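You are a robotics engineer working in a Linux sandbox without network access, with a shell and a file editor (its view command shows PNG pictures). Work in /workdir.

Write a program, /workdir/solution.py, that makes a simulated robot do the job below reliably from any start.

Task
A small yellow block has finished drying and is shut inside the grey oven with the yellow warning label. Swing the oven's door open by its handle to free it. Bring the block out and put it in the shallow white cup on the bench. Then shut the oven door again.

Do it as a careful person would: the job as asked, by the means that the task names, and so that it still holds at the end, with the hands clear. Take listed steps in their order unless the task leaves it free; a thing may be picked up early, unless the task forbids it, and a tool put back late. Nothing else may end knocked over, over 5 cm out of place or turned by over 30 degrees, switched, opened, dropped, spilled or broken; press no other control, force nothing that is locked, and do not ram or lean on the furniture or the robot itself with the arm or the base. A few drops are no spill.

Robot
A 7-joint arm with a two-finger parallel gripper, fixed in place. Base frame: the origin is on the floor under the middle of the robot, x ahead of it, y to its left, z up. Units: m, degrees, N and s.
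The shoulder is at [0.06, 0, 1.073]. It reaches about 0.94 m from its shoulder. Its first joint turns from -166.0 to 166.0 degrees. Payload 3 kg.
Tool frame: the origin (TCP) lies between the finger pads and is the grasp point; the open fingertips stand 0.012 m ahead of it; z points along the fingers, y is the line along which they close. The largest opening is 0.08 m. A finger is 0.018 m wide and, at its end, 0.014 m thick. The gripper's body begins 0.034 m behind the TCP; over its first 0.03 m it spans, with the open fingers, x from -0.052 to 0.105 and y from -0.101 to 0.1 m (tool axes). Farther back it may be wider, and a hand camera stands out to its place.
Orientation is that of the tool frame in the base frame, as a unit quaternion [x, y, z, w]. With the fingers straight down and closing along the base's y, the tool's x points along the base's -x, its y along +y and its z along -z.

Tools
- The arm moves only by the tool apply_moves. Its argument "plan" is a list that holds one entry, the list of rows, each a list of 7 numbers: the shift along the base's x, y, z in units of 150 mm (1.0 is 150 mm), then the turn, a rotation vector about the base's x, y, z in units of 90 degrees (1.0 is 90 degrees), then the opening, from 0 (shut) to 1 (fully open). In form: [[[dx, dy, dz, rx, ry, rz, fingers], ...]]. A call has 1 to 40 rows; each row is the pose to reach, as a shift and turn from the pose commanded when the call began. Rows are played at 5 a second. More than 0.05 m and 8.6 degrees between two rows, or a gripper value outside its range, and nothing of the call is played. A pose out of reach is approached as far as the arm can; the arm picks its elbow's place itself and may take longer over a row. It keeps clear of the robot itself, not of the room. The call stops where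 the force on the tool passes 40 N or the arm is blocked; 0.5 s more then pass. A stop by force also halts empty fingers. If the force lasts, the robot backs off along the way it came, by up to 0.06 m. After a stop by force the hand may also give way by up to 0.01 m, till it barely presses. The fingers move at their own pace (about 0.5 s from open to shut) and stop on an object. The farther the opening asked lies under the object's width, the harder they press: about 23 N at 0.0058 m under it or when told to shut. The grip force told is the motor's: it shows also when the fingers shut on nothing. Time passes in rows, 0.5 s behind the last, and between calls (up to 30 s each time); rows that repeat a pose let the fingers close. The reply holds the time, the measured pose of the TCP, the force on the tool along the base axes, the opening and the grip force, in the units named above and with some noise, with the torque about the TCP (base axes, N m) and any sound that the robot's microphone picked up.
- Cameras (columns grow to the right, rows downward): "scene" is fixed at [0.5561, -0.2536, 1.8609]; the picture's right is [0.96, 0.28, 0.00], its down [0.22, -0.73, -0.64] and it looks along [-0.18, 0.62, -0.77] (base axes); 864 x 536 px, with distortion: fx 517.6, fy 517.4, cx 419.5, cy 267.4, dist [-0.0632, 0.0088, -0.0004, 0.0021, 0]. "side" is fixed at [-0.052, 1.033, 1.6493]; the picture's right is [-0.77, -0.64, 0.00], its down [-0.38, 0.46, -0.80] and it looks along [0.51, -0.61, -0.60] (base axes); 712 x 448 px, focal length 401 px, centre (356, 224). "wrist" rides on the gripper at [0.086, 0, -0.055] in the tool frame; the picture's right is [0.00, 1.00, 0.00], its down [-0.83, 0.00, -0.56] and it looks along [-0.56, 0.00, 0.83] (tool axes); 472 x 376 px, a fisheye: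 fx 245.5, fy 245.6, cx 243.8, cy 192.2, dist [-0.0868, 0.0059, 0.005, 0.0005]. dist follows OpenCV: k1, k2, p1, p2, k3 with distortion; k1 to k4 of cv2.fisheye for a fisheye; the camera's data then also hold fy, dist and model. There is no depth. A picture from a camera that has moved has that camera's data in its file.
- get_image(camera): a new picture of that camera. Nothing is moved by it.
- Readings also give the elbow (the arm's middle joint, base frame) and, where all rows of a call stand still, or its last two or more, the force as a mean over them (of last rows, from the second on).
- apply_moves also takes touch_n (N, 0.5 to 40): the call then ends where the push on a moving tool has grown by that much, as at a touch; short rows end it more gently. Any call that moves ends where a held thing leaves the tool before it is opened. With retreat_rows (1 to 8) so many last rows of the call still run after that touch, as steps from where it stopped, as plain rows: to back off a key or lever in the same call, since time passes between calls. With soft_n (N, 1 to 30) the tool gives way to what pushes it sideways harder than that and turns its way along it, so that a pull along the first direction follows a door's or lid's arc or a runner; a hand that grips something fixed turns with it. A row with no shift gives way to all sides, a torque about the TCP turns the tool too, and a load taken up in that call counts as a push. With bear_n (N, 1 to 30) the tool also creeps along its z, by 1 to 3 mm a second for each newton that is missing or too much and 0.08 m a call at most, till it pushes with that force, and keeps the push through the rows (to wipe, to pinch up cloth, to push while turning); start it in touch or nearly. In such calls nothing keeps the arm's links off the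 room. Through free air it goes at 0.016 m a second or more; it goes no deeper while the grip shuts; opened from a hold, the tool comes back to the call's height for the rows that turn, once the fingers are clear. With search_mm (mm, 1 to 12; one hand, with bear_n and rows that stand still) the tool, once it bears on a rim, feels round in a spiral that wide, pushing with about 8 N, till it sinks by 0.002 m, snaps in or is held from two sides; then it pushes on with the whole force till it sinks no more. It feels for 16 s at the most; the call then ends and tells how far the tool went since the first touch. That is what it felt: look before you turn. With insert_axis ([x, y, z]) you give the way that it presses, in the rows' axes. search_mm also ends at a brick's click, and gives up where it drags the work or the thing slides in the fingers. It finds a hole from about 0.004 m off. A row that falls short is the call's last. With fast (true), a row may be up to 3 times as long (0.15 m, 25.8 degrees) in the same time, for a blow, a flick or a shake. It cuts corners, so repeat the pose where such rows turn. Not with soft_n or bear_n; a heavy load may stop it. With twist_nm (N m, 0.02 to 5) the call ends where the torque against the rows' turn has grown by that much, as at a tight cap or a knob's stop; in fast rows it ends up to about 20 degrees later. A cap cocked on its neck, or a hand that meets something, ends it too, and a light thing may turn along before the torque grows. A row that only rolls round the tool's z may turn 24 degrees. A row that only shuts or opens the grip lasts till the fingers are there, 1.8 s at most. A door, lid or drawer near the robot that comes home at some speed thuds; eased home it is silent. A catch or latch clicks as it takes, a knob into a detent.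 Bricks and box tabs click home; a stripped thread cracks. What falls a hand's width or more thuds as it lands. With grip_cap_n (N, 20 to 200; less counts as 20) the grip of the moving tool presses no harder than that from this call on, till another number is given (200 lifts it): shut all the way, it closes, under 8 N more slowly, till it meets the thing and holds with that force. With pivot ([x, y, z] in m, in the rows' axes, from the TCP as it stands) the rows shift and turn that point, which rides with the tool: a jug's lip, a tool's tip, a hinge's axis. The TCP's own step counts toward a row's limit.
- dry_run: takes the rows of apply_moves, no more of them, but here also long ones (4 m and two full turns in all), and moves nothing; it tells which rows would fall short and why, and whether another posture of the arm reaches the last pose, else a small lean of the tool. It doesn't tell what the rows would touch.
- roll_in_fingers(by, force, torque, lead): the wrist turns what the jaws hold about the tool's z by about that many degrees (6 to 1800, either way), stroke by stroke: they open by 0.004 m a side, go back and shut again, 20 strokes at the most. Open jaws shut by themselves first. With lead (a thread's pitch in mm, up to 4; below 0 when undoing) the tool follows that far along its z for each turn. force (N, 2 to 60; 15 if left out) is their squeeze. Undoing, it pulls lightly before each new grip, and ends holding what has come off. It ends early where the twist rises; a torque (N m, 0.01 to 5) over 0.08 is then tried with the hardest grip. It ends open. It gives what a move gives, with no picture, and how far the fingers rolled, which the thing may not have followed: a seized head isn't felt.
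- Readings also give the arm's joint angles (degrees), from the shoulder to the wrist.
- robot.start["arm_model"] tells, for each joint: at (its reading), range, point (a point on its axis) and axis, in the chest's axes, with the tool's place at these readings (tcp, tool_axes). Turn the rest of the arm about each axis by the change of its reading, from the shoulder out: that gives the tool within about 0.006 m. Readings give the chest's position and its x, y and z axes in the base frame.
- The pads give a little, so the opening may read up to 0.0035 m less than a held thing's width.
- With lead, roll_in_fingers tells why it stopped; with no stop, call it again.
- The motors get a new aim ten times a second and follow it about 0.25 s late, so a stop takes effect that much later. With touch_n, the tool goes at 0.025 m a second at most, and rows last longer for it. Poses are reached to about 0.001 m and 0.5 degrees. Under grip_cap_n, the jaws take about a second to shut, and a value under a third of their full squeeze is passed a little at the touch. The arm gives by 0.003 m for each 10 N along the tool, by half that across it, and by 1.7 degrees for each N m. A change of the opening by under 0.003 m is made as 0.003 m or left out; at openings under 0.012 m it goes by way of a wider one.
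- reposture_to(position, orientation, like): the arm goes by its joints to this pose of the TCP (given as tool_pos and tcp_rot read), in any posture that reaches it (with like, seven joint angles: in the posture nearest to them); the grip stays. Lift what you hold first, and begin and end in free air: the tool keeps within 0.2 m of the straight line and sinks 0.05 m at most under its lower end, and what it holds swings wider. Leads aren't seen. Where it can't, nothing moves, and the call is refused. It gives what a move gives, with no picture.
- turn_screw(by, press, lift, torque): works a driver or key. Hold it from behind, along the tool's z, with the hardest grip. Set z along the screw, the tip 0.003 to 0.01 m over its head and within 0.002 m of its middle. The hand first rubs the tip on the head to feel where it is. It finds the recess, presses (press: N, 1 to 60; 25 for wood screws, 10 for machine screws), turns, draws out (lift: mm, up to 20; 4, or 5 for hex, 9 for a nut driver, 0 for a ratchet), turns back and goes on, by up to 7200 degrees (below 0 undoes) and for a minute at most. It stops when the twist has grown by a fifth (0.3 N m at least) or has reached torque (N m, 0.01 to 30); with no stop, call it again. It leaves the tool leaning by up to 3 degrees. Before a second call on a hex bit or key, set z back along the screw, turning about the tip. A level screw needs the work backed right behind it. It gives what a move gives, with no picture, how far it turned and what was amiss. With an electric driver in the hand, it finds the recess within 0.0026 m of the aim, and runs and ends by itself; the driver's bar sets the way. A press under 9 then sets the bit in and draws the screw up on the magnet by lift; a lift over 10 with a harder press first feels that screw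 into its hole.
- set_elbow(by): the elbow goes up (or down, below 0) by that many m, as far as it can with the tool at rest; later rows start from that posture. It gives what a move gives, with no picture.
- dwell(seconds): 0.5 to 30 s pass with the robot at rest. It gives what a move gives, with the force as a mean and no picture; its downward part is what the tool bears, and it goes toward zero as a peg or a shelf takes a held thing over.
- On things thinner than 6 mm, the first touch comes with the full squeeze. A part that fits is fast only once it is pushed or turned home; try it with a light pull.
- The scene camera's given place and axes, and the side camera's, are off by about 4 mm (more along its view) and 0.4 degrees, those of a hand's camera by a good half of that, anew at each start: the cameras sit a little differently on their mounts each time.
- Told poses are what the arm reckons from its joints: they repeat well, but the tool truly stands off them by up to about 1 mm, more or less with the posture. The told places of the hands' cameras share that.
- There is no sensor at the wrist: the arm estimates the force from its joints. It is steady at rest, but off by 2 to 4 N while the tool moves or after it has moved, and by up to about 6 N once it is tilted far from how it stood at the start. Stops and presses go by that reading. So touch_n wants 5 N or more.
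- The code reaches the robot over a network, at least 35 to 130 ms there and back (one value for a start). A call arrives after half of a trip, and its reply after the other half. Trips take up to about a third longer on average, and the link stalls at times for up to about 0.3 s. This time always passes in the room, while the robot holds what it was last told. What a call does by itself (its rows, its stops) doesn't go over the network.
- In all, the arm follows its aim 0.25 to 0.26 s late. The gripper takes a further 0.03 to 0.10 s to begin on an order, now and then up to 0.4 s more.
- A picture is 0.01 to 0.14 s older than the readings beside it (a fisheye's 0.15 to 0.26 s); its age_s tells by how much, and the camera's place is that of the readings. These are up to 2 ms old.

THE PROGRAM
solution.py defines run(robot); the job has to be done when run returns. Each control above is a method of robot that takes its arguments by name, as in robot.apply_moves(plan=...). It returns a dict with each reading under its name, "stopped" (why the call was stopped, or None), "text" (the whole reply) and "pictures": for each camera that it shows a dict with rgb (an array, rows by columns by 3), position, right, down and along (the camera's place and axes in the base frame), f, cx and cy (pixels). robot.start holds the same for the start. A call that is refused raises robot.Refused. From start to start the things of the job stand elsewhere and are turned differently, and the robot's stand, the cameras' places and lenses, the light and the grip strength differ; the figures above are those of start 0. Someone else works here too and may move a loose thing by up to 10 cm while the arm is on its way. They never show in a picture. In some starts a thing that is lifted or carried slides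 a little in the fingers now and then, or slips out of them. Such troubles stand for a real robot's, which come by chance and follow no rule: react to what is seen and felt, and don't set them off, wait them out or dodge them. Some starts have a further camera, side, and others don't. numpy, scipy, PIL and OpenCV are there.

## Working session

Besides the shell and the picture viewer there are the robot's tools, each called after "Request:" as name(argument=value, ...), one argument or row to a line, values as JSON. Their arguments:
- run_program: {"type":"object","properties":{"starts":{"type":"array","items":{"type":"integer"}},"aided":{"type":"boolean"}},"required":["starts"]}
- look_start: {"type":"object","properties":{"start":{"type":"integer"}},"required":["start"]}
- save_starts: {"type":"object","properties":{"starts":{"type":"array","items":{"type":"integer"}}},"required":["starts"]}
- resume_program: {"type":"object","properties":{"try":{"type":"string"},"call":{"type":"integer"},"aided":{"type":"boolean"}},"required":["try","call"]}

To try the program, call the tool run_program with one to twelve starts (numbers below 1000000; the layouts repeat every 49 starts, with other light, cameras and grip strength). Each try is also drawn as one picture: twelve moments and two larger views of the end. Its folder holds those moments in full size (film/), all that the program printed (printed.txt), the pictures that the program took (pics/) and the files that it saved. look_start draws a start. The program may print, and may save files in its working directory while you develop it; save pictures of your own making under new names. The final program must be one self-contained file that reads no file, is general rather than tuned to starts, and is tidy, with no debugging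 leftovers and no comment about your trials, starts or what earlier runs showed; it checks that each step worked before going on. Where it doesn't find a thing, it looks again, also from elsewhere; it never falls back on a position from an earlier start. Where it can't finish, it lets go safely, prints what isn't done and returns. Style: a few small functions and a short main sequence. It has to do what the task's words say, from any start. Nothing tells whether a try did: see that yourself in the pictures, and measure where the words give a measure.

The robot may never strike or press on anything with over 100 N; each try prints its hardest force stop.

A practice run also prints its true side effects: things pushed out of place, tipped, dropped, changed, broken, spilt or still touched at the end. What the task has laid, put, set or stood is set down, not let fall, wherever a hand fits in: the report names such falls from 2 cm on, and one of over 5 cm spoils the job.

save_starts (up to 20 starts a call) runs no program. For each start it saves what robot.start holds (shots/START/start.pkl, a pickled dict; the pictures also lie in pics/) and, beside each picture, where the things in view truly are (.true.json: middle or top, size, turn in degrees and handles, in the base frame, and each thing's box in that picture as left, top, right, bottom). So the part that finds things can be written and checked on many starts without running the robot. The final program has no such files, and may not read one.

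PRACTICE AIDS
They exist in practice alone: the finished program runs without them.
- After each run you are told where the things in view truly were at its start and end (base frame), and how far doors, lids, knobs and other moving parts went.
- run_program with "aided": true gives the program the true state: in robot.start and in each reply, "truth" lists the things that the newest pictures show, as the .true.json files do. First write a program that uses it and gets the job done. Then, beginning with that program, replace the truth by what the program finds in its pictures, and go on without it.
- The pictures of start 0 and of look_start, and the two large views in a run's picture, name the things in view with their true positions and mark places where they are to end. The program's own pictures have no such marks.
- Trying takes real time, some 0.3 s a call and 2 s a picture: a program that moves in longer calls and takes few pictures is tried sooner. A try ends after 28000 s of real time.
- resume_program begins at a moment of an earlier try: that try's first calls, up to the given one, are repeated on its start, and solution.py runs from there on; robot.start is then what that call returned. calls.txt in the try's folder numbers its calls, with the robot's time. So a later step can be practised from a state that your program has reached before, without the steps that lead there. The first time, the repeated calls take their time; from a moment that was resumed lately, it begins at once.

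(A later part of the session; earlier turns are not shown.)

```bash
cd /workdir; cat src/a_model.py src/b_plan.py
```

```text
"""Open the drying oven, put its yellow block into the white cup and shut the oven again.

The oven is found by its yellow label. Everything else is reckoned in the oven's frame: the origin
lies on the floor under the door's hinge, x points into the oven, y toward the handle and z up.
Each move is first tried on a model of the arm and the bench, and each step is checked afterwards.
Units are m, degrees and N.
"""
import itertools
from collections import namedtuple

import cv2
import numpy as np
from scipy.optimize import least_squares
from scipy.spatial.transform import Rotation

# ---------------------------------------------------------------- sizes of the things

BENCH_Z, SHELF_Z, OVEN_FLOOR_Z, BENCH_EDGE_X = 0.80, 1.02, 0.93, -0.276
LABEL_MIDDLE, LABEL_HALF = np.array([0.0, 0.159, 1.150]), np.array([0.0, 0.055, 0.025])
RED_PARTS = np.array([[0.016, 0.212, 0.865], [0.010, 0.361, 0.865]])  # display and switch
HANDLE_X, HANDLE_Y, HANDLE_WIDTH = -0.036, 0.380, 0.012
CUP_RADIUS, CUP_RIM_Z, CUP_FLOOR_Z = 0.0485, 0.845, 0.804
BLOCK_SIZES = [(0.050, 0.035, 0.025), (0.050, 0.025, 0.035), (0.035, 0.025, 0.050)]  # as it may lie
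BLOCK_BEVEL = 0.0035
CARD_SIDE, CARD_THICKNESS = 0.13, 0.004  # the cardboard samples that lie on the bench

# Obstacles: lowest corner, highest corner and the radius by which the box is grown.
BENCH = [
    ((BENCH_EDGE_X, -3, 0), (3, 3, BENCH_Z), 0),        # bench
    ((-3, -3, 0), (3, 3, 0.62), 0),                     # all that is much lower
    ((0.016, 0.002, 0.8), (0.41, 0.028, 1.231), 0),     # oven: hinge wall
    ((0.016, 0.396, 0.8), (0.41, 0.422, 1.231), 0),     # handle wall
    ((0.016, 0.002, 1.206), (0.41, 0.422, 1.231), 0),   # roof
    ((0.016, 0.002, 0.8), (0.41, 0.422, OVEN_FLOOR_Z), 0),
    ((0.023, 0.002, 1.0), (0.41, 0.422, SHELF_Z), 0),
    ((0.008, 0.35, 0.85), (0.016, 0.372, 0.88), 0.008),  # power switch
    ((-0.115, 0.65, 0.8), (0.22, 0.85, 0.88), 0.005),   # balance and its glass case
    ((-0.02, 0.645, 0.8), (0.22, 0.855, 1.12), 0.005),
    ((-0.04, -0.7, 0.8), (0.5, -0.21, 1.35), 0),        # tester
    ((-0.08, 1.2, 0.8), (0.5, 2.0, 1.25), 0),           # parcel scale
    ((0.18, -3, 1.231), (3, 3, 3), 0),                  # chimney and wall shelf
    ((-3, -3, 0), (-1.35, 3, 3), 0),                    # far side of the aisle
]
DOOR = [
    ((0.001, 0.0, 0.915), (0.015, 0.422, 1.231), 0),
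    ((HANDLE_X, HANDLE_Y, 1.08), (0, HANDLE_Y, 1.20), HANDLE_WIDTH / 2),
]
# The robot's stand, its mast and the mast's head, reckoned from the shoulder.
STAND = ([((0, 0, -0.6), (0, 0, -0.56), 0.25), ((-0.22, 0.16, -0.4), (-0.22, 0.16, 0.42), 0.035)]
         + [((-0.195, y, 0.467), (-0.195, y, 0.467), 0.068) for y in (0.11, 0.16, 0.21)])

# ---------------------------------------------------------------- the arm's model

# For each joint: offset along x, offset along z, twist, and sign and zero of its reading.
JOINTS = [(0, 0, 0, 1, 0), (0, 0, -90, 1, 0), (0, 0.316, 90, 1, 0), (0.0825, 0, 90, -1, 0),
          (-0.0825, 0.384, -90, 1, 0), (0, 0, 90, -1, 180), (0.088, 0, 90, 1, 45)]
JOINT_SIGNS = np.array([joint[3] for joint in JOINTS])
JOINT_RANGE = np.array([(-164, 164), (-99, 99), (-164, 164), (28, 172), (-164, 164), (-33, 160),
                        (-209, 119)], float).T
SHOULDER = (0.06, 0, 0)  # from the chest
WRIST_TO_TCP, FULL_OPENING, TOOL = 0.207, 0.08, 7
CAMERA_PLACE, CAMERA_PITCH = np.array([0.086, 0, -0.055]), 34.0
FINGERS_DOWN = np.diag([-1.0, 1.0, -1.0])

# Balls that cover the robot: x, y, z and radius in mm, in the frame of their link.
LINK_BALLS = {
    0: [(0, 0, -160, 62), (0, 0, -95, 60), (0, -30, -30, 60), (0, -75, 0, 57)],
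    1: [(0, 0, 30, 60), (0, 0, 75, 57), (0, -60, 40, 57), (0, -120, 10, 58), (0, -170, 0, 58)],
    2: [(0, 0, -100, 60), (20, 10, -55, 57), (55, 40, -25, 55), (82, 60, 0, 53)],
    3: [(0, 0, 0, 55), (0, 0, 60, 53), (-40, 35, 35, 55), (-75, 70, 5, 57), (-82, 110, 0, 57)],
    4: [(0, 0, -230, 57), (0, 30, -190, 52), (0, 65, -150, 38), (0, 80, -110, 36),
        (0, 88, -65, 38), (0, 85, -5, 50), (0, 40, 0, 50)],
    5: [(0, 0, 0, 50), (45, 0, 0, 47), (88, 45, 0, 48), (88, 5, 0, 48)],
}
HAND_BALLS = (
    [(0, 0, z, 46) for z in (-180, -155, -132)] + [(x, -68, -130, 24) for x in (-15, 15)]
    + [(0, 75, -118, 14), (0, 0, -105, 33), (60, 0, -83, 12)] + [(90, y, -66, 19) for y in (-9, 9)]
    + [(0, y, z, 25) for y in (-77, -46, -15, 15, 46, 77) for z in (-88, -60)]
    + [(x, y, -43, 9) for x in (-10, 10) for y in (-93, -70, -48, -24, 0, 24, 48, 70, 93)]
    + [(x, y, z, 9) for x in (-11, 11) for y in (-94, 93) for z in (-58, -72, -86, -100)]
    + [(-48, y, -51, 5) for y in (-12, 12)] + [(-36, 0, -66, 19)])
FINGER_BALLS = [(x, y, z, 3) for x in (-7, 7)  # y counts from the pad's face
                for y, z in ((3, 10), (12, 10), (12, -3), (17.5, -14), (20.5, -19), (23.5, -25))]


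Balls = namedtuple("Balls", "link place radius side room")
Block = namedtuple("Block", "middle yaw size floor")
Held = namedtuple("Held", "grip corners size")  # the pose that took the block; its corners in the tool
FORBIDDEN = 100.0  # the least cost of what cannot be done


def cover(load=()):
    """The robot's balls and the points of a held load, each with the room that it wants."""
    rows = [(link, *ball, 0, 10) for link, balls in LINK_BALLS.items() for ball in balls]
    rows += [(TOOL, *ball, 0, 5) for ball in HAND_BALLS]
    rows += [(TOOL, x, side * y, z, r, side, 2) for side in (-1, 1) for x, y, z, r in FINGER_BALLS]
    rows += [(TOOL, *(1000 * point), 0, 0, 2) for point in load]
    link, x, y, z, radius, side, room = np.array(rows).T
    return Balls(link.astype(int), np.c_[x, y, z] / 1000, radius / 1000, side, room / 1000)


# A path is an array of poses with these columns; DOOR_ANGLE and GAP say how the door and the
# fingers stand at that pose.
X, Y, Z, YAW, TILT, ROLL, DOOR_ANGLE, GAP = range(8)


class Trouble(Exception):
    """A step has not worked."""


def turn(axis, degrees):
    """Rotation matrices about X, Y or Z."""
    angle = np.radians(degrees)
    i, j = (axis + 1) % 3, (axis + 2) % 3
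    matrix = np.zeros(np.shape(angle) + (3, 3))
    matrix[..., axis, axis] = 1
    matrix[..., i, i] = matrix[..., j, j] = np.cos(angle)
    matrix[..., j, i], matrix[..., i, j] = np.sin(angle), -np.sin(angle)
    return matrix


def turned(matrix, vector):
    return (matrix @ np.asarray(vector, float)[..., None])[..., 0]


def columns(*values):
    return np.stack(np.broadcast_arrays(*values), -1).astype(float)


def pose_at(place, yaw, tilt, roll, door, gap):
    return columns(*np.moveaxis(place, -1, 0), yaw, tilt, roll, door, gap)


def tool_axes(pose):
    """The fingers point down, roll about themselves, tilt toward +x and turn about the vertical."""
    return (turn(Z, pose[..., YAW]) @ turn(Y, -pose[..., TILT]) @ FINGERS_DOWN
            @ turn(Z, pose[..., ROLL]))


def shifted(pose, shift):
    moved = pose.copy()
    moved[..., :3] += shift
    return moved


def backed_off(pose, distance):
    return shifted(pose, -distance * tool_axes(pose)[..., Z])


def through(corners, steps):
    """Straight legs through the corners, each with its number of steps."""
    legs = [corners[0][..., None, :]]
    for start, end, count in zip(corners, corners[1:], steps):
        share = np.arange(1, count + 1)[:, None] / count
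        legs.append(start[..., None, :] + share * (end - start)[..., None, :])
    return np.concatenate(legs, -2)


def box_distance(points, low, high, radius):
    """Distance of points (x, y and z first) from a grown box, below zero inside it."""
    over = [np.maximum(np.float32(a) - p, p - np.float32(b)) for p, a, b in zip(points, low, high)]
    outside = np.sqrt(sum(np.maximum(o, 0) ** 2 for o in over))
    return outside + np.minimum(np.maximum(np.maximum(over[0], over[1]), over[2]), 0) - radius


def bench_room(points):
    """How far points on the bench lie from its edge and from all that is fixed to it."""
    x, y = points[..., X], points[..., Y]
    return np.min([x - BENCH_EDGE_X] + [box_distance((x, y, BENCH_Z + 0.03 + 0 * x), *box)
                                        for box in BENCH[2:]], axis=0)


class Model:
    """Where the robot, the door, the cup and the block stand in the oven's frame."""

    def __init__(self, shoulder):
        self.shoulder = shoulder
        self.oven = np.zeros(3)  # x and y of the hinge, and the oven's yaw, in the base frame
        self.bench_boxes, self.door_boxes = [], []
        self.door = 0.0
        self.cup = self.block = None
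        self.balls = cover()

    def loaded(self):
        return (self.balls.radius == 0).any()

    def from_base(self, point):
        return (point - np.r_[self.oven[:2], 0]) @ turn(Z, self.oven[2])

    def to_base(self, pose):
        """Place and axes of the tool in the base frame."""
        heading = turn(Z, self.oven[2])
        return turned(heading, pose[..., :3]) + np.r_[self.oven[:2], 0], heading @ tool_axes(pose)

    def frames(self, joints):
        """Origins and axes of the seven links and of the tool."""
        place, axes = self.from_base(self.shoulder), turn(Z, -self.oven[2])
        places, all_axes = [], []
        for angle, (a, d, twist, sign, zero) in zip(np.moveaxis(joints, -1, 0), JOINTS):
            axes = axes @ turn(X, twist) @ turn(Z, 0 * angle)
            place = place + a * axes[..., X] + d * axes[..., Z]
            axes = axes @ turn(Z, sign * angle + zero)
            places.append(place)
            all_axes.append(axes)
        places.append(place + WRIST_TO_TCP * axes[..., Z])
        all_axes.append(axes @ turn(Z, 135))
        return np.stack(places, -2), np.stack(all_axes, -3)

    def reach(self, joints, pose, rounds):
        """Move the joints to the pose by the least motion, as the arm's own control does."""
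        goal = tool_axes(pose)
        for _ in range(rounds):
            places, axes = self.frames(joints)
            hinges = axes[:, :TOOL, :, Z] * JOINT_SIGNS[:, None]
            effect = np.concatenate(
                [np.cross(hinges, places[:, TOOL:] - places[:, :TOOL]), 0.3 * hinges], -1)
            error = np.c_[pose[:, :3] - places[:, TOOL],
                          0.15 * np.cross(axes[:, TOOL], goal, axis=1).sum(-1)]
            damped = effect.swapaxes(1, 2) @ effect + 1e-5 * np.eye(6)
            step = np.degrees(effect @ np.linalg.solve(damped, error[..., None]))[..., 0]
            step /= np.maximum(1, np.abs(step).max(1, keepdims=True) / 30)
            joints = np.clip(joints + step, *JOINT_RANGE)
        return joints

    def follow(self, joints, paths):
        """The joints at each pose of each path."""
        track = [joints]
        for pose in paths.swapaxes(0, 1)[1:]:
            track.append(self.reach(track[-1], pose, 3))
        return np.stack(track, 1)

    def ball_places(self, track, gap):
        places, axes = self.frames(track)
        points = np.empty((3,) + track.shape[:-1] + self.balls.link.shape, np.float32)
        for link in set(self.balls.link):
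            part = self.balls.link == link
            spots = axes[..., link, :, :] @ self.balls.place[part].T + places[..., link, :, None]
            if link == TOOL:
                spots += axes[..., TOOL, :, Y, None] * (np.asarray(gap)[..., None, None] / 2
                                                        * self.balls.side[part])
            points[..., part] = np.moveaxis(spots, -2, 0)
        return points

    def room(self, points, door):
        """The distance of points (x, y and z first) from the door and from all that is fixed."""
        x, y, z = points
        stand = [(self.from_base(self.shoulder + low), self.from_base(self.shoulder + high), radius)
                 for low, high, radius in STAND]
        angle = np.radians(door, dtype=np.float32)[..., None]
        on_door = (x * np.cos(angle) + y * np.sin(angle), y * np.cos(angle) - x * np.sin(angle), z)
        free = np.ones_like(x)
        for where, boxes in ((points, self.bench_boxes + stand), (on_door, self.door_boxes)):
            for box in boxes:
                np.minimum(free, box_distance(where, *box), out=free)
        return free

    def clearance(self, points, door):
        """The free room round each ball, with the balls at these points."""
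        x, y, z = points
        free = self.room(points, door)
        if self.cup is not None:
            off_wall = np.hypot(x - self.cup[X], y - self.cup[Y]) - CUP_RADIUS
            free = np.minimum(free, np.hypot(off_wall, np.maximum(z - CUP_RIM_Z, 0)) - 0.004)
        if self.block is not None:
            body = (self.balls.side == 0) & (self.balls.radius > 0)
            local = np.moveaxis(points[..., body], 0, -1) - self.block.middle
            local = np.moveaxis(local @ turn(Z, self.block.yaw), -1, 0)
            free[..., body] = np.minimum(
                free[..., body], box_distance(local, -self.block.size / 2, self.block.size / 2, 0))
        far = (self.balls.link >= 5) & (self.balls.side == 0)
        for ball in np.flatnonzero(self.balls.link <= 2):
            apart = np.sqrt(((points[..., far] - points[..., ball, None]) ** 2).sum(0))
            free[..., far] = np.minimum(free[..., far], apart - self.balls.radius[ball] - 0.02)
        return free - self.balls.radius

    def risk(self, track, door, gap):
        """A cost for each track, which is FORBIDDEN or more if the track cannot be driven."""
        free = self.clearance(self.ball_places(track, gap), door)
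        room = free.min(-2) / self.balls.room - 0.5
        to_stops = np.minimum(track - JOINT_RANGE[0], JOINT_RANGE[1] - track).min(-2) / 6 - 1
        margins = np.concatenate([room, to_stops], -1)
        fault = np.maximum(-margins, 0).max(-1)
        near = np.exp(-np.maximum(margins, 0))
        cramped_start = (np.clip(0.03 - free[:, 0].min(-1), 0, 0.03) / 0.01) ** 2
        return near.max(-1) + 0.3 * near.sum(-1) + cramped_start + (fault > 0) * (FORBIDDEN + 10 * fault)

    def path_cost(self, joints, paths):
        track = self.follow(joints, paths)
        places, axes = self.frames(track)
        miss = (np.abs(places[..., TOOL, :] - paths[..., :3]).max((1, 2))
                + 0.1 * np.abs(axes[..., TOOL, :, :] - tool_axes(paths)).max((1, 2, 3)))
        jerks = np.abs(np.diff(track, axis=1, prepend=track[:, :1])).max(2)
        cost = ((jerks / 25) ** 4).sum(1) + (miss > 0.002) * (10 * FORBIDDEN + 1000 * miss)
        reached = miss <= 0.002
        cost[reached] += self.risk(track[reached], paths[reached, :, DOOR_ANGLE],
                                   paths[reached, :, GAP])
        return cost

    def can_follow(self, joints, path):
        return self.path_cost(self.reach(joints[None], path[:1], 4), path[None])[0] < FORBIDDEN


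# ---------------------------------------------------------------- planning

CUP_TILT = 18  # a grip with this tilt gets into near and far cups alike
RANDOM = np.random.default_rng(0)
USUAL_POSTURES = np.array([(-60, -60, -70, 50, -150, -10, -190), (60, 50, 70, 150, 150, 130, 100)])

# A task has free numbers within bounds; draw(numbers) gives paths and what is disliked about them.
Task = namedtuple("Task", "name bounds draw")
Plan = namedtuple("Plan", "path joints numbers cost")

# A card is pinched near a corner: so far from its rear and its lower edge, and turned up by skew.
Pinch = namedtuple("Pinch", "depth inset skew")
PINCHES = [Pinch(0.022, 0.022, 4), Pinch(0.013, 0.016, 9), Pinch(0.005, 0.011, 12)]
CARD_DROOP = 4  # the card is taken with so much less skew, which the shelf then makes up


def evolve(judge, people, spread, rounds, brood=160):
    """Breed rows toward the least cost; judge(rows) gives the rows, put right, and their costs."""
    people, costs = judge(people)
    for share in np.geomspace(0.25, 0.02, rounds):
        best = np.argsort(costs)[:max(4, int(100 * share))]
        parents = people[RANDOM.choice(best, brood)]
        changed = RANDOM.random(parents.shape) < 0.6
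        young, young_costs = judge(parents + share * spread * changed * RANDOM.normal(size=parents.shape))
        people, costs = np.r_[people[best], young], np.r_[costs[best], young_costs]
    return people[costs.argmin()], costs.min()


def plan(model, task, joints, rounds=16, tries=3, shunned=()):
    """The best path for a task and the posture to begin it in, or None if there is none."""
    low, high = np.array(task.bounds, float).T

    def judge(rows):
        numbers = np.clip(rows[:, 7:], low, high)
        paths, dislike = task.draw(*numbers.T)
        starts = model.reach(rows[:, :7], paths[:, 0], 12)
        detour = np.linalg.norm(starts - joints, axis=1) / 400
        leaning_back = (np.minimum(starts[:, 1] + 35, 0) / 30) ** 2
        dislike = dislike + sum(20 * (np.abs(starts - posture).max(1) < 25) for posture in shunned)
        return np.c_[starts, numbers], model.path_cost(starts, paths) + dislike + detour + leaning_back

    for _ in range(tries):
        numbers = RANDOM.uniform(low, high, (1200, len(low)))
        postures = RANDOM.uniform(*USUAL_POSTURES, (len(numbers), 7))
        reach_out = model.to_base(task.draw(*numbers.T)[0][:, 0])[0] - model.shoulder
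        postures[:, 0] += np.degrees(np.arctan2(reach_out[:, Y], reach_out[:, X]))
        postures[::4] = joints
        best, cost = evolve(judge, np.c_[postures, numbers], np.r_[[120] * 7, high - low], rounds)
        if cost < FORBIDDEN:
            return Plan(task.draw(*best[7:, None])[0][0], best[:7], best[7:], cost)
    return None


def plan_transfer(model, start, end, gap):
    """Postures that lead from one posture to another, clear of everything."""
    end_points = model.ball_places(np.array([start, end]), gap)
    end_room = model.clearance(end_points, model.door)

    def judge(rows, count=12):
        rows = np.clip(rows, *np.tile(JOINT_RANGE, 2))
        ends = [np.broadcast_to(q, rows[:, :7].shape) for q in (start, end)]
        track = through([ends[0], rows[:, :7], rows[:, 7:], ends[1]], [count] * 3)
        points = model.ball_places(track, gap)
        room = model.clearance(points, model.door)
        from_ends = np.linalg.norm(points[..., None, :] - end_points[:, None, None], axis=0)
        wanted = np.minimum((end_room - 0.003 + 0.12 * from_ends).min(2), 0.02)
        fault = np.maximum(wanted - room, 0).max((1, 2))
        near = np.exp((0.02 - np.maximum(room, 0).min(2)) / 0.015).mean(1)
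        length = np.sqrt(36 * (np.diff(track, axis=1) ** 2).sum((1, 2))) / 200
        tip = points[..., -1]
        stride = np.linalg.norm(np.diff(tip, axis=2), axis=0).max(1)
        over_floor = model.loaded() * np.maximum(BENCH_EDGE_X + 0.12 - points[X, ..., -8:].mean(2), 0).mean(1) / 0.03
        cost = 3 * near + length + (stride / 0.06) ** 4 + over_floor
        return rows, cost + (fault > (0.005 if count > 12 else 0)) * FORBIDDEN * (1 + 10 * fault)

    straight = np.r_[(2 * start + end) / 3, (start + 2 * end) / 3]
    for spread in (25, 45, 70, 25, 45, 70, 90):
        rows = straight + RANDOM.normal(size=(400, 14)) * RANDOM.uniform(0, spread, (400, 1))
        rows[0] = straight
        best, cost = evolve(judge, rows, np.full(14, 3 * spread), 10, brood=100)
        if max(cost, judge(best[None], count=240)[1][0]) < FORBIDDEN:
            return [start, best[:7], best[7:], end]
    raise Trouble("there is no clear way for the arm")


def look_task(model, target, distances, headings, slopes):
    """Aim the wrist camera at a target, from within ranges of distance, heading and downward slope."""
    def draw(flip, distance, heading, slope, pitch, aside):
        sight = turned(turn(Z, heading) @ turn(Y, slope), [1, 0, 0])
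        upright = flip > 0
        pose = pose_at(target - distance[:, None] * sight, heading + aside,
                       90 - slope + np.where(upright, pitch, -pitch), 180 * upright, model.door, FULL_OPENING)
        pose = shifted(pose, -turned(tool_axes(pose), CAMERA_PLACE))
        dislike = (2 * (distance - distances[0]) / np.ptp(distances) + (aside / 40) ** 2
                   + ((pitch - CAMERA_PITCH) / 50) ** 2
                   + sum(((v - np.mean(r)) / np.ptp(r)) ** 2 for v, r in ((heading, headings), (slope, slopes))))
        line = target - np.linspace(0.05, distance, 16).T[..., None] * sight[:, None]
        hidden = np.maximum(0.02 - model.room(np.moveaxis(line, -1, 0), model.door).min(1), 0)
        return pose[:, None], dislike + (hidden > 0) * (FORBIDDEN + 1000 * hidden)
    pitches = (8, 16) if model.loaded() else (8, 40)
    return Task("a place to look from", [(-1, 1), distances, headings, slopes, pitches, (-20, 20)], draw)


def door_task(start, ends):
    """Take the handle with the door at start, swing it to an angle within ends, and back off."""
    def draw(end, height, *attitude):
        share = np.linspace(0, 1, 17)
        blend = np.array([(1 - share) ** 2, 2 * share * (1 - share), share ** 2])
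        tilt, askew = np.array(attitude[:3]).T @ blend, np.array(attitude[3:]).T @ blend
        angle = start + (end - start)[:, None] * share
        bar = turned(turn(Z, angle), columns(HANDLE_X, HANDLE_Y, height[:, None]))
        arc = pose_at(bar, angle + askew, tilt, 0, angle, 0.04)
        paths = np.concatenate([backed_off(arc[:, :1], 0.07), backed_off(arc[:, :1], 0.03), arc,
                                backed_off(arc[:, -1:], 0.03), backed_off(arc[:, -1:], 0.07)], 1)
        twisting = np.ptp(tilt, axis=1) ** 2 + np.ptp(askew, axis=1) ** 2
        return paths, (max(ends) - end) / 25 + twisting / 60 ** 2 + ((askew / 45) ** 2).mean(1)
    return Task("swing the door", [ends, (1.11, 1.178)] + [(15, 80)] * 3 + [(-55, 55)] * 3, draw)


def pick_task(model, block):
    """Come from outside, stand ready, straddle the block, lift it a little and go out again."""
    def draw(side, askew, tilt, roll, rise, swerve, height):
        side = np.round(side)
        yaw = block.yaw + 90 * side + askew
        grip = pose_at(block.middle + columns(0, 0, block.size[Z] / 2 - height), yaw, tilt, 180 * np.round(roll),
                       model.door, np.minimum(block_width(block, yaw) + 0.034, FULL_OPENING))
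        outside = shifted(grip, turned(turn(Z, yaw) @ turn(Y, rise), [-0.055, 0, 0]))
        away = shifted(outside, turned(turn(Z, yaw + swerve) @ turn(Y, rise), [-0.055, 0, 0]))
        paths = through([away, outside, grip, shifted(grip, [0, 0, 0.01]), outside, away], [2, 2, 1, 2, 2])
        unfit = (tilt / 40) ** 2 if block.floor == SHELF_Z else ((tilt - CUP_TILT) / 8) ** 2 + 2 * np.round(roll)
        return paths, (1.5 * (side % 2) + (askew / 10) ** 2 + unfit + (90 - rise) / 90
                       + (swerve / 60) ** 2 + ((height - 0.004) / 0.004) ** 2)
    bounds = [(-2.5, 2.5), (-20, 20), (0, 60), (-0.49, 1.49), (8, 90), (-50, 50), (0.002, 0.012)]
    return Task("take the block", bounds, draw)


def block_width(block, yaw):
    """The block's width between fingers that are turned to about that yaw."""
    return np.where(np.round((yaw - block.yaw) / 90) % 2, block.size[X], block.size[Y])


def put_task(model, held, places, floor):
    """Lower the held block to a floor, or as near to it as can be, within ranges of x and y."""
    def draw(x, y, yaw, lean, short):
        pose = pose_at(np.zeros(3), yaw, held.grip[TILT] + lean, held.grip[ROLL], model.door, held.grip[GAP])
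        points = held.corners @ tool_axes(pose).swapaxes(1, 2)
        spot = columns(x, y, floor + 0.002 + short)
        pose = shifted(pose, spot - np.c_[points.mean(1)[:, :2], points[..., Z].min(1)])
        dislike = (lean / 8) ** 2 + short / 0.004
        if floor == BENCH_Z:
            room = np.minimum(bench_room(spot), np.hypot(*(spot - model.cup).T[:2]) - CUP_RADIUS)
            dislike = dislike + (np.maximum(0.14 - room, 0) / 0.04) ** 2
        return through([shifted(pose, [0, 0, 0.1]), pose], [5]), dislike
    return Task("set the block down", [*places, (-180, 180), (-15, 25), (0, 0.025)], draw)


def fingertip(pose):
    """From the TCP to the lowest point of the fingertips; of a level edge, to its middle."""
    axes = tool_axes(pose)
    sides = np.sign(np.round(-axes[..., Z, :2], 9))
    return turned(axes, columns(0.009 * sides[..., X], (pose[..., GAP] / 2 + 0.014) * sides[..., Y], 0.012))


def held_card(pinch, ahead, up):
    """A point of the pinched card in the tool's frame."""
    return turned(turn(Y, pinch.skew), columns(up - pinch.inset, 0, ahead - pinch.depth))


def card_outline(pinch):
    """Points round the pinched card, without its lowest 5 mm, which are meant to touch."""
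    return [held_card(pinch, ahead, max(up, 0.005))
            for ahead, up in itertools.product(np.linspace(0, CARD_SIDE, 5), repeat=2)
            if {ahead, up} & {0, CARD_SIDE}]


def stroke_task(model, block, tip, tilts, gaps, droop):
    """Bring a tip over the block, lower it onto the block and draw it toward the oven's mouth.

    A tip that may droop first dips, so that the shelf sets it right, and passes high over the block.
    """
    way = np.array([0.065, np.clip(block.middle[Y], 0.17, 0.25), block.middle[Z]]) - block.middle
    way[X] = min(way[X], 0)
    dip = block.size[Z] + 0.007 if droop else 0

    def draw(yaw, tilt, roll, gap, along, across, share, early, lift):
        roll = 180 + roll + np.copysign(5, roll)  # a corner takes the block along; a level edge slips
        pose = pose_at(np.zeros(3), yaw, tilt, roll, model.door, gap)
        pitched = pose_at(np.zeros(3), yaw, tilt + np.degrees(lift / 0.17), roll, model.door, gap)
        offset = turned(turn(Z, block.yaw), columns(along, across, 0) * block.size + [0, 0, block.size[Z] / 2])
        press = shifted(pose, block.middle + offset - tip(pose))
        high = shifted(pitched, block.middle + offset - tip(pitched) + columns(0, 0, 0.006 + lift))
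        end = shifted(press, share[:, None] * way)
        over_press, over_end = shifted(press, [0, 0, 0.006]), shifted(end, [0, 0, 0.006])
        outside = shifted(over_end, columns(-0.03 - over_end[:, X] - tip(pose)[:, X], 0, dip / 3))
        before = np.minimum(early / max(np.linalg.norm(way), 0.06), 1)[:, None] * way
        corners = [outside, over_end, shifted(over_press, before), shifted(over_press, before - [0, 0, dip]),
                   shifted(high, before), high, over_press, press, end]
        dislike = (3 * (1 - share) + (np.minimum(offset[:, X] - 0.003, 0) / 0.009) ** 2
                   + (along / 0.35) ** 2 + (across / 0.3) ** 2 + 5 * early + ((droop - lift) / 0.01) ** 2)
        return through(corners, [3, 3, 1, 2, 3, 1, 1, 5]), dislike
    bounds = [(-45, 45), tilts, (-25, 25), gaps, (-0.38, 0.38), (-0.3, 0.3), (0.3, 1), (0.06, 0.2), (0, droop)]
    return Task("draw the block forward", bounds, draw)


def rake_task(model, block, pinch):
    """A stroke with the far, lower corner of a card."""
    def tip(pose):
        return turned(tool_axes(pose), held_card(pinch, CARD_SIDE, 0))
    return stroke_task(model, block, tip, (55, 86 - pinch.skew), (CARD_THICKNESS,) * 2, 0.02)


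def slide_task(model, card, goal):
    """Feel for the top of a card, go behind it and push it along x with the fingertips."""
    forward = np.sign(goal - card[X])
    behind = card[X] - forward * (placed(CARD, [0, 0, card[2]])[:, X].max() + 0.015)
    ahead = goal - forward * CARD_SIDE / 2
    spots = columns([card[X]] * 3 + [behind] * 2 + [ahead] * 2, card[Y],
                    BENCH_Z + CARD_THICKNESS + np.array([0.07, 0.004, 0.01, 0.01, 0, 0, 0.07]))

    def draw(tilt, roll):
        pose = pose_at(np.zeros(3), 90 + 90 * forward, tilt, 180 * np.round(roll), model.door, 0.06)
        return np.stack([shifted(pose, spot - fingertip(pose)) for spot in spots], 1), (tilt / 30) ** 2
    return Task("slide the card", [(3, 25), (-0.49, 1.49)], draw)


def pinch_task(model, card, pinch):
    """Pinch a card that stands out over the bench's edge, with the hand level, and lift it."""
    def draw(side):
        side = np.where(side > 0, 1, -1)
        pose = pose_at(np.zeros(3), card[2] - side * pinch.skew, 90, 90 * side, model.door, 0.03)
        middle = np.r_[card[:2], BENCH_Z + CARD_THICKNESS / 2]
        pose = shifted(pose, middle - turned(tool_axes(pose), held_card(pinch, CARD_SIDE / 2, CARD_SIDE / 2)))
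        return through([backed_off(pose, 0.06), pose, shifted(pose, [0, 0, 0.06])], [2, 1]), 0.0 * side
    return Task("take the card", [(-1, 1)], draw)
```

```bash
cd /workdir; cat src/c_see.py src/d_arm.py
```

```text
# ---------------------------------------------------------------- seeing

LABEL_COLOUR, BLOCK_COLOUR = (34, 65, 0.52), (28, 60, 0.50)  # least and most hue, least saturation
CARD_COLOUR, BENCH_COLOUR = (20, 42, 0.44), np.array([1.11, 1.0, 0.82])
COMPASS = turn(Z, np.arange(0, 360, 15))[:, :2, X].T
SIGNS = np.array(list(itertools.product((-1, 1), repeat=3)))
LABEL = LABEL_MIDDLE + SIGNS[:4] * LABEL_HALF
CARD = SIGNS[::2] * [CARD_SIDE / 2, CARD_SIDE / 2, 0] + [0, 0, BENCH_Z + CARD_THICKNESS]


def unit(vectors):
    return vectors / np.linalg.norm(vectors, axis=-1, keepdims=True)


def placed(points, frame):
    """Points of a frame, given by its x, y and yaw, in the frame in which that one stands."""
    return points @ turn(Z, frame[2]).T + np.r_[frame[:2], 0]


class View:
    """A picture, with its camera's place and axes reckoned in the given frame."""

    def __init__(self, picture, frame, tint=1.0):
        heading = turn(Z, frame[2])
        self.rgb = np.asarray(picture["rgb"], np.float32) * np.float32(tint)
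        self.eye = (picture["position"] - np.r_[frame[:2], 0]) @ heading
        self.axes = np.array([picture["right"], picture["down"], picture["along"]]) @ heading
        self.focal = np.array([picture["f"], picture.get("fy", picture["f"])])
        self.centre = np.array([picture["cx"], picture["cy"]])
        self.fisheye = picture.get("model") == "fisheye"
        self.lens = np.array(picture.get("dist", np.zeros(5)), float)

    def bent(self, flat):
        """What the lens makes of the points of a pinhole picture."""
        k, (x, y) = self.lens, np.moveaxis(flat, -1, 0)
        square = x * x + y * y + 1e-12
        if self.fisheye:
            angle = np.arctan(np.sqrt(square))
            return flat * (angle * np.polyval([*k[::-1], 1], angle ** 2) / np.sqrt(square))[..., None]
        return (flat * np.polyval([k[4], k[1], k[0], 1], square)[..., None] + columns(
            2 * k[2] * x * y + k[3] * (square + 2 * x * x), k[2] * (square + 2 * y * y) + 2 * k[3] * x * y))

    def sample(self, image, points):
        """The image's values at a grid of points, and zero where they are out of sight."""
        local = (points - self.eye) @ self.axes.T
        pixels = self.bent(local[..., :2] / np.maximum(local[..., 2:], 1e-6)) * self.focal + self.centre
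        pixels[unit(local)[..., 2] < 0.5] = -9
        return cv2.remap(image, pixels.astype(np.float32), None, cv2.INTER_LINEAR)

    def rays(self, pixels):
        bent = (pixels - self.centre) / self.focal
        flat = bent
        for _ in range(40):
            flat = flat + bent - self.bent(flat)
        return unit(np.c_[flat, np.ones(len(flat))] @ self.axes)

    def patches(self, colour):
        """The patches of a colour."""
        fine = cv2.resize(cv2.GaussianBlur(self.rgb, (0, 0), 0.7), None, fx=3, fy=3)
        hue, saturation, value = cv2.split(cv2.cvtColor(fine, cv2.COLOR_RGB2HSV))
        mask = (hue > colour[0]) & (hue < colour[1]) & (saturation > colour[2]) & (value > 8)
        mask = cv2.morphologyEx(mask.astype(np.uint8), cv2.MORPH_OPEN, np.ones((5, 5)))
        outlines = cv2.findContours(mask, cv2.RETR_EXTERNAL, cv2.CHAIN_APPROX_NONE)[0]
        return [Patch(self, self.rays((outline[::2, 0] - 1) / 3)) for outline in outlines
                if cv2.contourArea(outline) > 400]


class Patch:
    """A patch of colour, known by the rays to its outline."""

    def __init__(self, view, rays):
        self.view, self.sight = view, unit(rays.mean(0))
        self.across = np.linalg.svd(self.sight[None])[2][1:]
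        self.outline = self.flat(rays)
        self.extent = (self.outline @ COMPASS).max(0)
        self.radius = self.extent.max()
        self.tolerance = 0.7 + 0.04 * self.radius  # in pixels

    def flat(self, offsets):
        """Pixels in a picture that is taken straight toward the patch."""
        return self.view.focal[0] * offsets @ self.across.T / np.maximum(offsets @ self.sight, 1e-3)[:, None]

    def place(self, height):
        """Where the patch lies, if it lies at that height."""
        return self.view.eye + self.sight * max((height - self.view.eye[Z]) / self.sight[Z], 0)

    def overhang(self, corners):
        """By how many pixels a body with these corners stands out over the patch on each side."""
        return (self.flat(corners - self.view.eye) @ COMPASS).max(0) - self.extent

    def misfit(self, corners):
        """By how many pixels each point of the outline lies outside a body with these corners."""
        seen = self.flat(corners - self.view.eye)
        hull = seen[cv2.convexHull(seen.astype(np.float32), returnPoints=False)[:, 0]]
        outward = unit(np.roll(hull, -1, 0) - hull) @ [[0, -1], [1, 0]]
        return (self.outline @ outward.T - (hull * outward).sum(1)).max(1)


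def fit(patches, corners, frame):
    """The x, y and yaw near frame at which a body best fills the patches, and the misfit left."""
    def misfits(numbers):
        body, halo = placed(corners, numbers), numbers[3]
        return np.concatenate([np.r_[patch.misfit(body) - halo, patch.overhang(body) + halo] for patch in patches]
                              + [[halo - 1] * 4])
    found = least_squares(misfits, [*frame, 1], x_scale=[0.001, 0.001, 1, 1], loss="soft_l1", f_scale=0.5, max_nfev=25)
    return found.x[:3], np.abs(found.fun).mean() / np.mean([patch.tolerance for patch in patches])


def match(patch, corners, yaws):
    """Fit a body to a patch, beginning with the best of these yaws. A good misfit is below 1."""
    middle = corners.mean(0)
    frames = [np.r_[(patch.place(middle[Z]) - turn(Z, yaw) @ middle)[:2], yaw] for yaw in yaws]
    errors = [np.abs(patch.overhang(placed(corners, frame))).mean() for frame in frames]
    if min(errors) > 5 * patch.tolerance:
        return frames[0], np.inf
    return fit([patch], corners, frames[np.argmin(errors)])


def block_at(place, yaw, size, floor):
    return Block(np.r_[place[:2], floor + size[Z] / 2], yaw, np.array(size), floor)


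def block_corners(size, floor):
    """The corners of the block, with its rounded edges taken as bevels."""
    halves = np.array(size) / 2 - BLOCK_BEVEL * (1 - np.eye(3))
    return (SIGNS[:, None] * halves).reshape(-1, 3) + [0, 0, floor + size[Z] / 2]


def bench_tint(view, spot):
    """The gains that would give the bench near a spot its own colour in this picture."""
    strip = columns(*np.meshgrid(np.linspace(-0.25, -0.05, 20), spot[Y] + np.linspace(-0.2, 0.2, 40)), BENCH_Z)
    colours = view.sample(view.rgb, strip).reshape(-1, 3)
    colours = colours[colours[:, 1] > 30]
    return BENCH_COLOUR / np.median(colours / colours[:, 1:2], axis=0) if len(colours) > 50 else 1.0


def spot_oven(views):
    """The oven's frame, from a yellow label that has the red display and switch below it."""
    around = columns(0, *np.mgrid[-0.02:0.021:0.005, -0.02:0.021:0.005]).reshape(-1, 3)
    found = []
    for view in views:
        redness = (view.rgb[..., 0] - view.rgb[..., 1:].max(2)) / (view.rgb[..., 0] + 10)
        for patch in view.patches(LABEL_COLOUR):
            x, y, _ = patch.place(LABEL_MIDDLE[Z])
            if 0.3 < np.hypot(x, y) < 1.4:
                frame, misfit = match(patch, LABEL, np.degrees(np.arctan2(y, x)) + np.arange(-60, 61, 10))
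                red = view.sample(redness, placed(RED_PARTS[:, None] + around, frame)).max(1)
                if misfit < 0.6 and red.min() > 0.5:
                    found.append((misfit - red.min(), frame))
    return min(found, key=lambda find: find[0])[1] if found else None


def spot_door(view):
    """The door's angle and the patch of its label, or None."""
    angles = np.arange(-6, 115, 0.2)
    found = []
    for patch in view.patches(LABEL_COLOUR):
        errors = [np.abs(patch.overhang(placed(LABEL, [0, 0, angle]))).mean() for angle in angles]
        if min(errors) < 0.5 * patch.radius and patch.radius > 20:
            found.append((min(errors), angles[np.argmin(errors)], patch))
    return min(found, key=lambda find: find[0])[1:] if found else None


def roundness(view, grid, pitch):
    """For each point of a level grid, how well the picture's edges round it follow the cup's rim."""
    shade = view.sample(np.log(view.rgb.mean(2) + 10), grid)
    seen = cv2.erode((shade > 3).astype(np.uint8), np.ones((5, 5)))
    shade = cv2.GaussianBlur(shade, (0, 0), 0.002 / pitch)
    slope = (cv2.Sobel(shade, -1, 1, 0) + 1j * cv2.Sobel(shade, -1, 0, 1)) * seen / (8 * pitch)
    edges = slope ** 2 / (np.abs(slope) ** 2 + 15 ** 2)
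    span = pitch * np.arange(-int(0.056 / pitch), int(0.056 / pitch) + 1)
    offset = span + 1j * span[:, None]
    band = np.exp(-((np.abs(offset) - CUP_RADIUS) / 0.002) ** 2)
    ring = band / band.sum() * np.exp(2j * np.angle(offset))
    return sum(cv2.filter2D(part(edges).astype(np.float32), -1, part(ring), borderType=cv2.BORDER_CONSTANT)
               for part in (np.real, np.imag))


def spot_cup(view, middle, reach):
    """The middle of the cup's rim, if it is seen on the bench within reach of a place."""
    pitch, least = (0.001, 0.46) if reach < 0.2 else (0.002, 0.58)
    span = np.arange(-reach - 0.06, reach + 0.06, pitch)
    grid = columns(*np.meshgrid(middle[X] + span[np.abs(span) < 0.4], middle[Y] + span), CUP_RIM_Z)
    score = roundness(view, grid, pitch) * (bench_room(grid) > 0.025)
    return grid.reshape(-1, 3)[score.argmax()] if score.max() > least else None


def yellow_in_cup(view, cup):
    """The area of bright yellow that is seen inside the cup."""
    x, y = np.mgrid[-0.05:0.05:0.001, -0.05:0.05:0.001]
    colours = view.sample(view.rgb, cup + columns(x, y, -0.015))
    hue, saturation, value = cv2.split(cv2.cvtColor(colours, cv2.COLOR_RGB2HSV))
    yellow = (hue > BLOCK_COLOUR[0]) & (hue < BLOCK_COLOUR[1]) & (saturation > BLOCK_COLOUR[2])
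    return 1e-6 * np.sum(yellow & (value > 0.3 * value.max()) & (np.hypot(x, y) < CUP_RADIUS - 0.007))


def floor_under(patch, cup):
    """The height of the shelf or the bench, if a patch lies on one of them."""
    x, y, _ = patch.place(SHELF_Z + 0.0125)
    if 0.01 < x < 0.42 and 0.02 < y < 0.41 and patch.view.eye[X] < x:
        return SHELF_Z
    place = patch.place(BENCH_Z + 0.0125)
    return BENCH_Z if bench_room(place) > -0.01 and np.hypot(*(place - cup)[:2]) > CUP_RADIUS else None


def spot_block(view, cup, near):
    """The block; of several patches that fit it, the one nearest to a place is preferred."""
    if 0.0007 < yellow_in_cup(view, cup) < 0.003:
        return block_at(cup, 0.0, BLOCK_SIZES[0], CUP_FLOOR_Z)
    found = []
    for patch in view.patches(BLOCK_COLOUR):
        floor = floor_under(patch, cup)
        for rank, size in enumerate(BLOCK_SIZES if floor else []):
            frame, misfit = match(patch, block_corners(size, floor), range(0, 180, 10))
            if misfit < (2.5 if floor == SHELF_Z else 1):  # the oven's shade frays the outline
                doubt = (misfit + 0.2) * (1.6 if rank else 1) + 3 * np.hypot(*(frame[:2] - near[:2]))
                found.append((doubt, block_at(frame, frame[2], size, floor)))
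    return min(found, key=lambda find: find[0])[1] if found else None


def shows_block(view, block):
    """Whether a view shows the block within a centimetre of where it is thought to lie."""
    corners = placed(block_corners(block.size, block.floor), [*block.middle[:2], block.yaw])
    centimetre = 0.01 * view.focal[0] / np.linalg.norm(block.middle - view.eye)
    return any(np.abs(patch.overhang(corners)).max() < centimetre for patch in view.patches(BLOCK_COLOUR))


def spot_card(view, near):
    """The x, y and yaw of the cardboard sample nearest to a place."""
    found = [match(patch, CARD, range(-45, 45, 10)) for patch in view.patches(CARD_COLOUR)]
    cards = [np.r_[x, y, (yaw + 45) % 90 - 45] for (x, y, yaw), misfit in found
             if misfit < 1 and np.hypot(x - near[X], y - near[Y]) < 0.15]
    return min(cards, key=lambda card: np.hypot(*(card[:2] - near[:2])), default=None)


# ---------------------------------------------------------------- moving

class Arm:
    """The robot, driven by poses in the oven's frame."""

    def __init__(self, robot):
        self.robot = robot
        self.model = Model(np.add(robot.start["chest position"], SHOULDER))
        self.cameras = list(robot.start["pictures"])
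        self.tint = 1.0
        self.gap, self.held = FULL_OPENING, None
        self.note(robot.start)

    def note(self, reply):
        self.joints = np.array(reply["joint angles"], float)
        self.width, self.stopped = reply["gripper_width"], reply.get("stopped")
        self.force = reply["ft_force"] @ turn(Z, self.model.oven[2])
        self.aim = np.array(reply["tool_pos"]), Rotation.from_quat(reply["tcp_rot"])
        self.place = self.model.from_base(self.aim[0])

    def play(self, aims, bearing=False, **options):
        """Play one row for each aim. A hand that bears on something stands off its aim a little."""
        place, axes = self.aim
        rows = [[*(p - place) / 0.15, *(a * axes.inv()).as_rotvec(degrees=True) / 90,
                 self.gap / FULL_OPENING] for p, a in aims]
        self.note(self.robot.apply_moves(plan=[np.array(rows).tolist()], **options))
        if bearing and not self.stopped:
            self.aim = aims[-1]

    def steer(self, places, all_axes, stride, **options):
        """Go through places and axes of the base frame in straight legs; tell whether it ended there."""
        aims = [self.aim]
        for place, axes in zip(places, all_axes):
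            last_place, last_axes = aims[-1]
            swing = (Rotation.from_matrix(axes) * last_axes.inv()).as_rotvec()
            count = int(max(np.linalg.norm(place - last_place) / stride, np.linalg.norm(swing) / 0.1)) + 1
            aims += [(last_place + share * (place - last_place), Rotation.from_rotvec(share * swing) * last_axes)
                     for share in np.arange(1, count + 1) / count]
        for first in range(1, len(aims), 40):
            self.play(aims[first:first + 40], **options)
            if self.stopped:
                return False
        return True

    def go(self, path, stride=0.02, **options):
        if not self.steer(*self.model.to_base(np.atleast_2d(path)), stride, **options):
            raise Trouble(f"the arm was stopped on its way: {self.stopped}")

    def nudge(self, shift, stride=0.01, **options):
        place, axes = self.aim
        return self.steer([place + turn(Z, self.model.oven[2]) @ shift], [axes.as_matrix()], stride, **options)

    def feel(self, shift, force=6):
        """Move gently by a shift till something is touched; tell whether it was."""
        return not self.nudge(shift, 0.002, touch_n=force)

    def back_off(self, distance):
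        self.nudge(-distance * self.aim[1].as_matrix()[:, Z] @ turn(Z, self.model.oven[2]))

    def set_gap(self, gap, **options):
        self.gap = gap
        self.play([self.aim] * 3, **options)

    def hold(self, held):
        self.held, self.model.block, self.model.balls = held, None, cover(held.corners)

    def loaded(self):
        return self.held is not None and self.width > 0.015

    def release(self, gap):
        if gap != self.gap:
            self.set_gap(gap)
        self.held, self.model.balls = None, cover()

    def step_to(self, posture):
        """Go to a posture close by: by the joints or, if that is refused, in a straight line."""
        places, axes = self.model.frames(posture)
        place, axes = placed(places[TOOL], self.model.oven), turn(Z, self.model.oven[2]) @ axes[TOOL]
        try:
            self.note(self.robot.reposture_to(position=place.tolist(), like=posture.tolist(),
                                              orientation=Rotation.from_matrix(axes).as_quat().tolist()))
        except self.robot.Refused:
            self.steer([place], [axes], 0.025)
        if self.stopped:
            raise Trouble(f"the arm was stopped on its way: {self.stopped}")

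    def transfer(self, joints):
        """Go to a posture through free air, in short steps; plan anew if the elbow strays."""
        for leeway in (15, 15, 20, np.inf):
            corners = plan_transfer(self.model, self.joints, joints, max(self.gap, self.width))
            steps = [int(np.abs(b - a).max() / 35) + 1 for a, b in zip(corners, corners[1:])]
            for posture in through(corners, steps)[1:-1]:
                self.step_to(posture)
                if np.abs(self.joints - posture).max() > leeway:
                    break
            else:
                break
        self.step_to(joints)

    def begin(self, task, best=None):
        """Bring the arm to the beginning of a task's path, and return that path."""
        missed = []
        for _ in range(3):
            best = best or plan(self.model, task, self.joints, shunned=missed)
            if best is None:
                raise Trouble(f"there is no clear way to {task.name}")
            if self.gap > 0 and best.path[0, GAP] != self.gap:
                self.set_gap(best.path[0, GAP])
            self.transfer(best.joints)
            if self.model.can_follow(self.joints, best.path):
                return best.path
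            missed.append(best.joints)
            best = None
        raise Trouble(f"the arm does not take a posture to {task.name}")

    def view(self, camera="wrist"):
        picture = self.robot.get_image(camera=camera)["pictures"][camera]
        return View(picture, self.model.oven, self.tint if camera == "wrist" else 1.0)

    def look(self, target, distances, headings, slopes):
        """A view of a target from the wrist, if there is a place to take it from."""
        task = look_task(self.model, np.asarray(target), distances, headings, slopes)
        best = plan(self.model, task, self.joints, rounds=10, tries=2)
        if best:
            self.begin(task, best)
        return self.view()
```

```bash
cd /workdir; ls runs | tail -8; ls runs/036*; cat dev/spy2.py; cat dev/sm.sh dev/tr.sh; cat dev/ed.py
```

```text
036_start318
036_start319
036_start326
036_start99
037_start1
038_start1
039_start1
040_start1
runs/036_start103:
calls.txt
film
film.png
log.pkl
pics
printed.txt
solution.py
trace.txt

runs/036_start264:
calls.txt
film
film.png
log.pkl
pics
printed.txt
solution.py
trace.txt

runs/036_start299:
calls.txt
film
film.png
log.pkl
pics
printed.txt
solution.py
trace.txt

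runs/036_start307:
calls.txt
film
film.png
log.pkl
pics
printed.txt
solution.py
trace.txt

runs/036_start313:
calls.txt
film
film.png
log.pkl
pics
printed.txt
solution.py
trace.txt

runs/036_start318:
calls.txt
film
film.png
log.pkl
pics
printed.txt
solution.py
trace.txt

runs/036_start319:
calls.txt
film
film.png
log.pkl
pics
printed.txt
solution.py
trace.txt

runs/036_start326:
calls.txt
film
film.png
log.pkl
pics
printed.txt
solution.py
trace.txt

runs/036_start99:
calls.txt
film
film.png
log.pkl
pics
printed.txt
solution.py
trace.txt

# ---- practice only
import pickle, time, traceback, sys
np.set_printoptions(precision=3, suppress=True, linewidth=200)
_T = open('trace.txt', 'w')
def trace(*a): print(*a, file=_T, flush=True)
class Spy:
    def __init__(s, r):
        s.r = r; s.start = r.start; s.Refused = r.Refused; s.log = []; s.keep('start', {}, r.start); s.fmax = 0
    def keep(s, name, k, o):
        o = dict(o)
        if o.get('pictures'): o['pictures'] = {c: {a: b for a, b in p.items() if a != 'rgb'} for c, p in o['pictures'].items()}
        s.log.append((name, k, o, time.process_time()))
    def __getattr__(s, name):
        def f(**k):
            try: o = getattr(s.r, name)(**k)
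            except s.Refused as e:
                trace('  REFUSED', len(s.log), name, str(e)[:200]); s.log.append((name, k, {'refused': str(e)}, time.process_time())); raise
            s.keep(name, k, o)
            if 'ft_force' in o: s.fmax = max(s.fmax, np.linalg.norm(o['ft_force']))
            if o.get('stopped'): trace('  STOP', len(s.log) - 1, name, k.get('touch_n'), o['stopped'][:110], o['ft_force'], o['gripper_width'])
            return o
        return f
def _wrap(name, show):
    g = globals(); f = g[name]
    def w(*a, **k):
        t = time.process_time()
        try: r = f(*a, **k)
        except Trouble as e: trace(len(SPY.log) - 1, name, 'TROUBLE', e); raise
        trace(len(SPY.log) - 1, name, show(r, a), '%.1fs' % (time.process_time() - t)); return r
    g[name] = w
def _f(a):
    f = SPY.fmax; SPY.fmax = 0; return 'Fmax %.0f' % f
_wrap('plan', lambda r, a: (a[1].name, r and (round(r.cost, 1), r.numbers.round(3).tolist(), r.joints.round().astype(int).tolist())))
_wrap('spot_block', lambda r, a: r and (r.middle, round(r.yaw), r.size))
_wrap('spot_cup', lambda r, a: r)
_wrap('spot_card', lambda r, a: r)
_wrap('spot_door', lambda r, a: r and (round(r[0], 1), fit([r[1]], LABEL, [0, 0, r[0]]), 'believed %.1f' % ARM.model.door))
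_wrap('find_oven', lambda r, a: a[0].model.oven)
for _n in ('pull_handle', 'stroke', 'take_block', 'put_block', 'slide_card', 'rake_with_card'): _wrap(_n, lambda r, a: (_f(a), a[0].width))
_run, _Arm = run, Arm
class Arm(_Arm):
    def __init__(s, r):
        global ARM
        ARM = s; super().__init__(r)
def run(robot):
    global SPY
    SPY = Spy(robot)
    try: globals().get('experiment', _run)(SPY)
    finally:
        pickle.dump(SPY.log, open('log.pkl', 'wb')); trace('cpu %.0f' % time.process_time(), 'calls', len(SPY.log))
#!/bin/bash
for d in /workdir/runs/$1_*; do echo "== $(basename $d): $(grep -c ' stroke ' $d/trace.txt) strokes, $(grep -c 'rake_with_card' $d/trace.txt) rakes, $(grep -c ' take_block ' $d/trace.txt) takes, $(grep -c REFUSED $d/trace.txt) refused, Fmax $(grep -o 'Fmax [0-9]*' $d/trace.txt | cut -d' ' -f2 | sort -n | tail -1), $(tail -1 $d/trace.txt), door $(grep spot_door $d/trace.txt | tail -1 | sed 's/np.float64//g; s/array//g' | cut -d' ' -f3-14 | cut -c1-50)"; cut -c1-170 $d/printed.txt | grep -v "^The block lies in the cup"; done
#!/bin/bash
# compact trace of a run
grep -v "a place to look from', (" /workdir/runs/$1/trace.txt | sed 's/np.float64//g; s/array//g; s/the force on the tool changed.*lies on the r[a-z]*//; s/, (\[0.05 , 0.035, 0.025\])//; s/; the commanded pose is now the measured one//' | cut -c1-${2:-150}
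def edit(f,*pairs):
    f='/workdir/src/'+f;s=open(f).read()
    for a,b in pairs:
        assert a in s,(f,a)
        s=s.replace(a,b)
    open(f,'w').write(s)
def swap(f,start,end,new):
    f='/workdir/src/'+f;s=open(f).read();a=s.index(start);b=s.index(end,a+1) if end else len(s)
    open(f,'w').write(s[:a]+new+s[b:])
```

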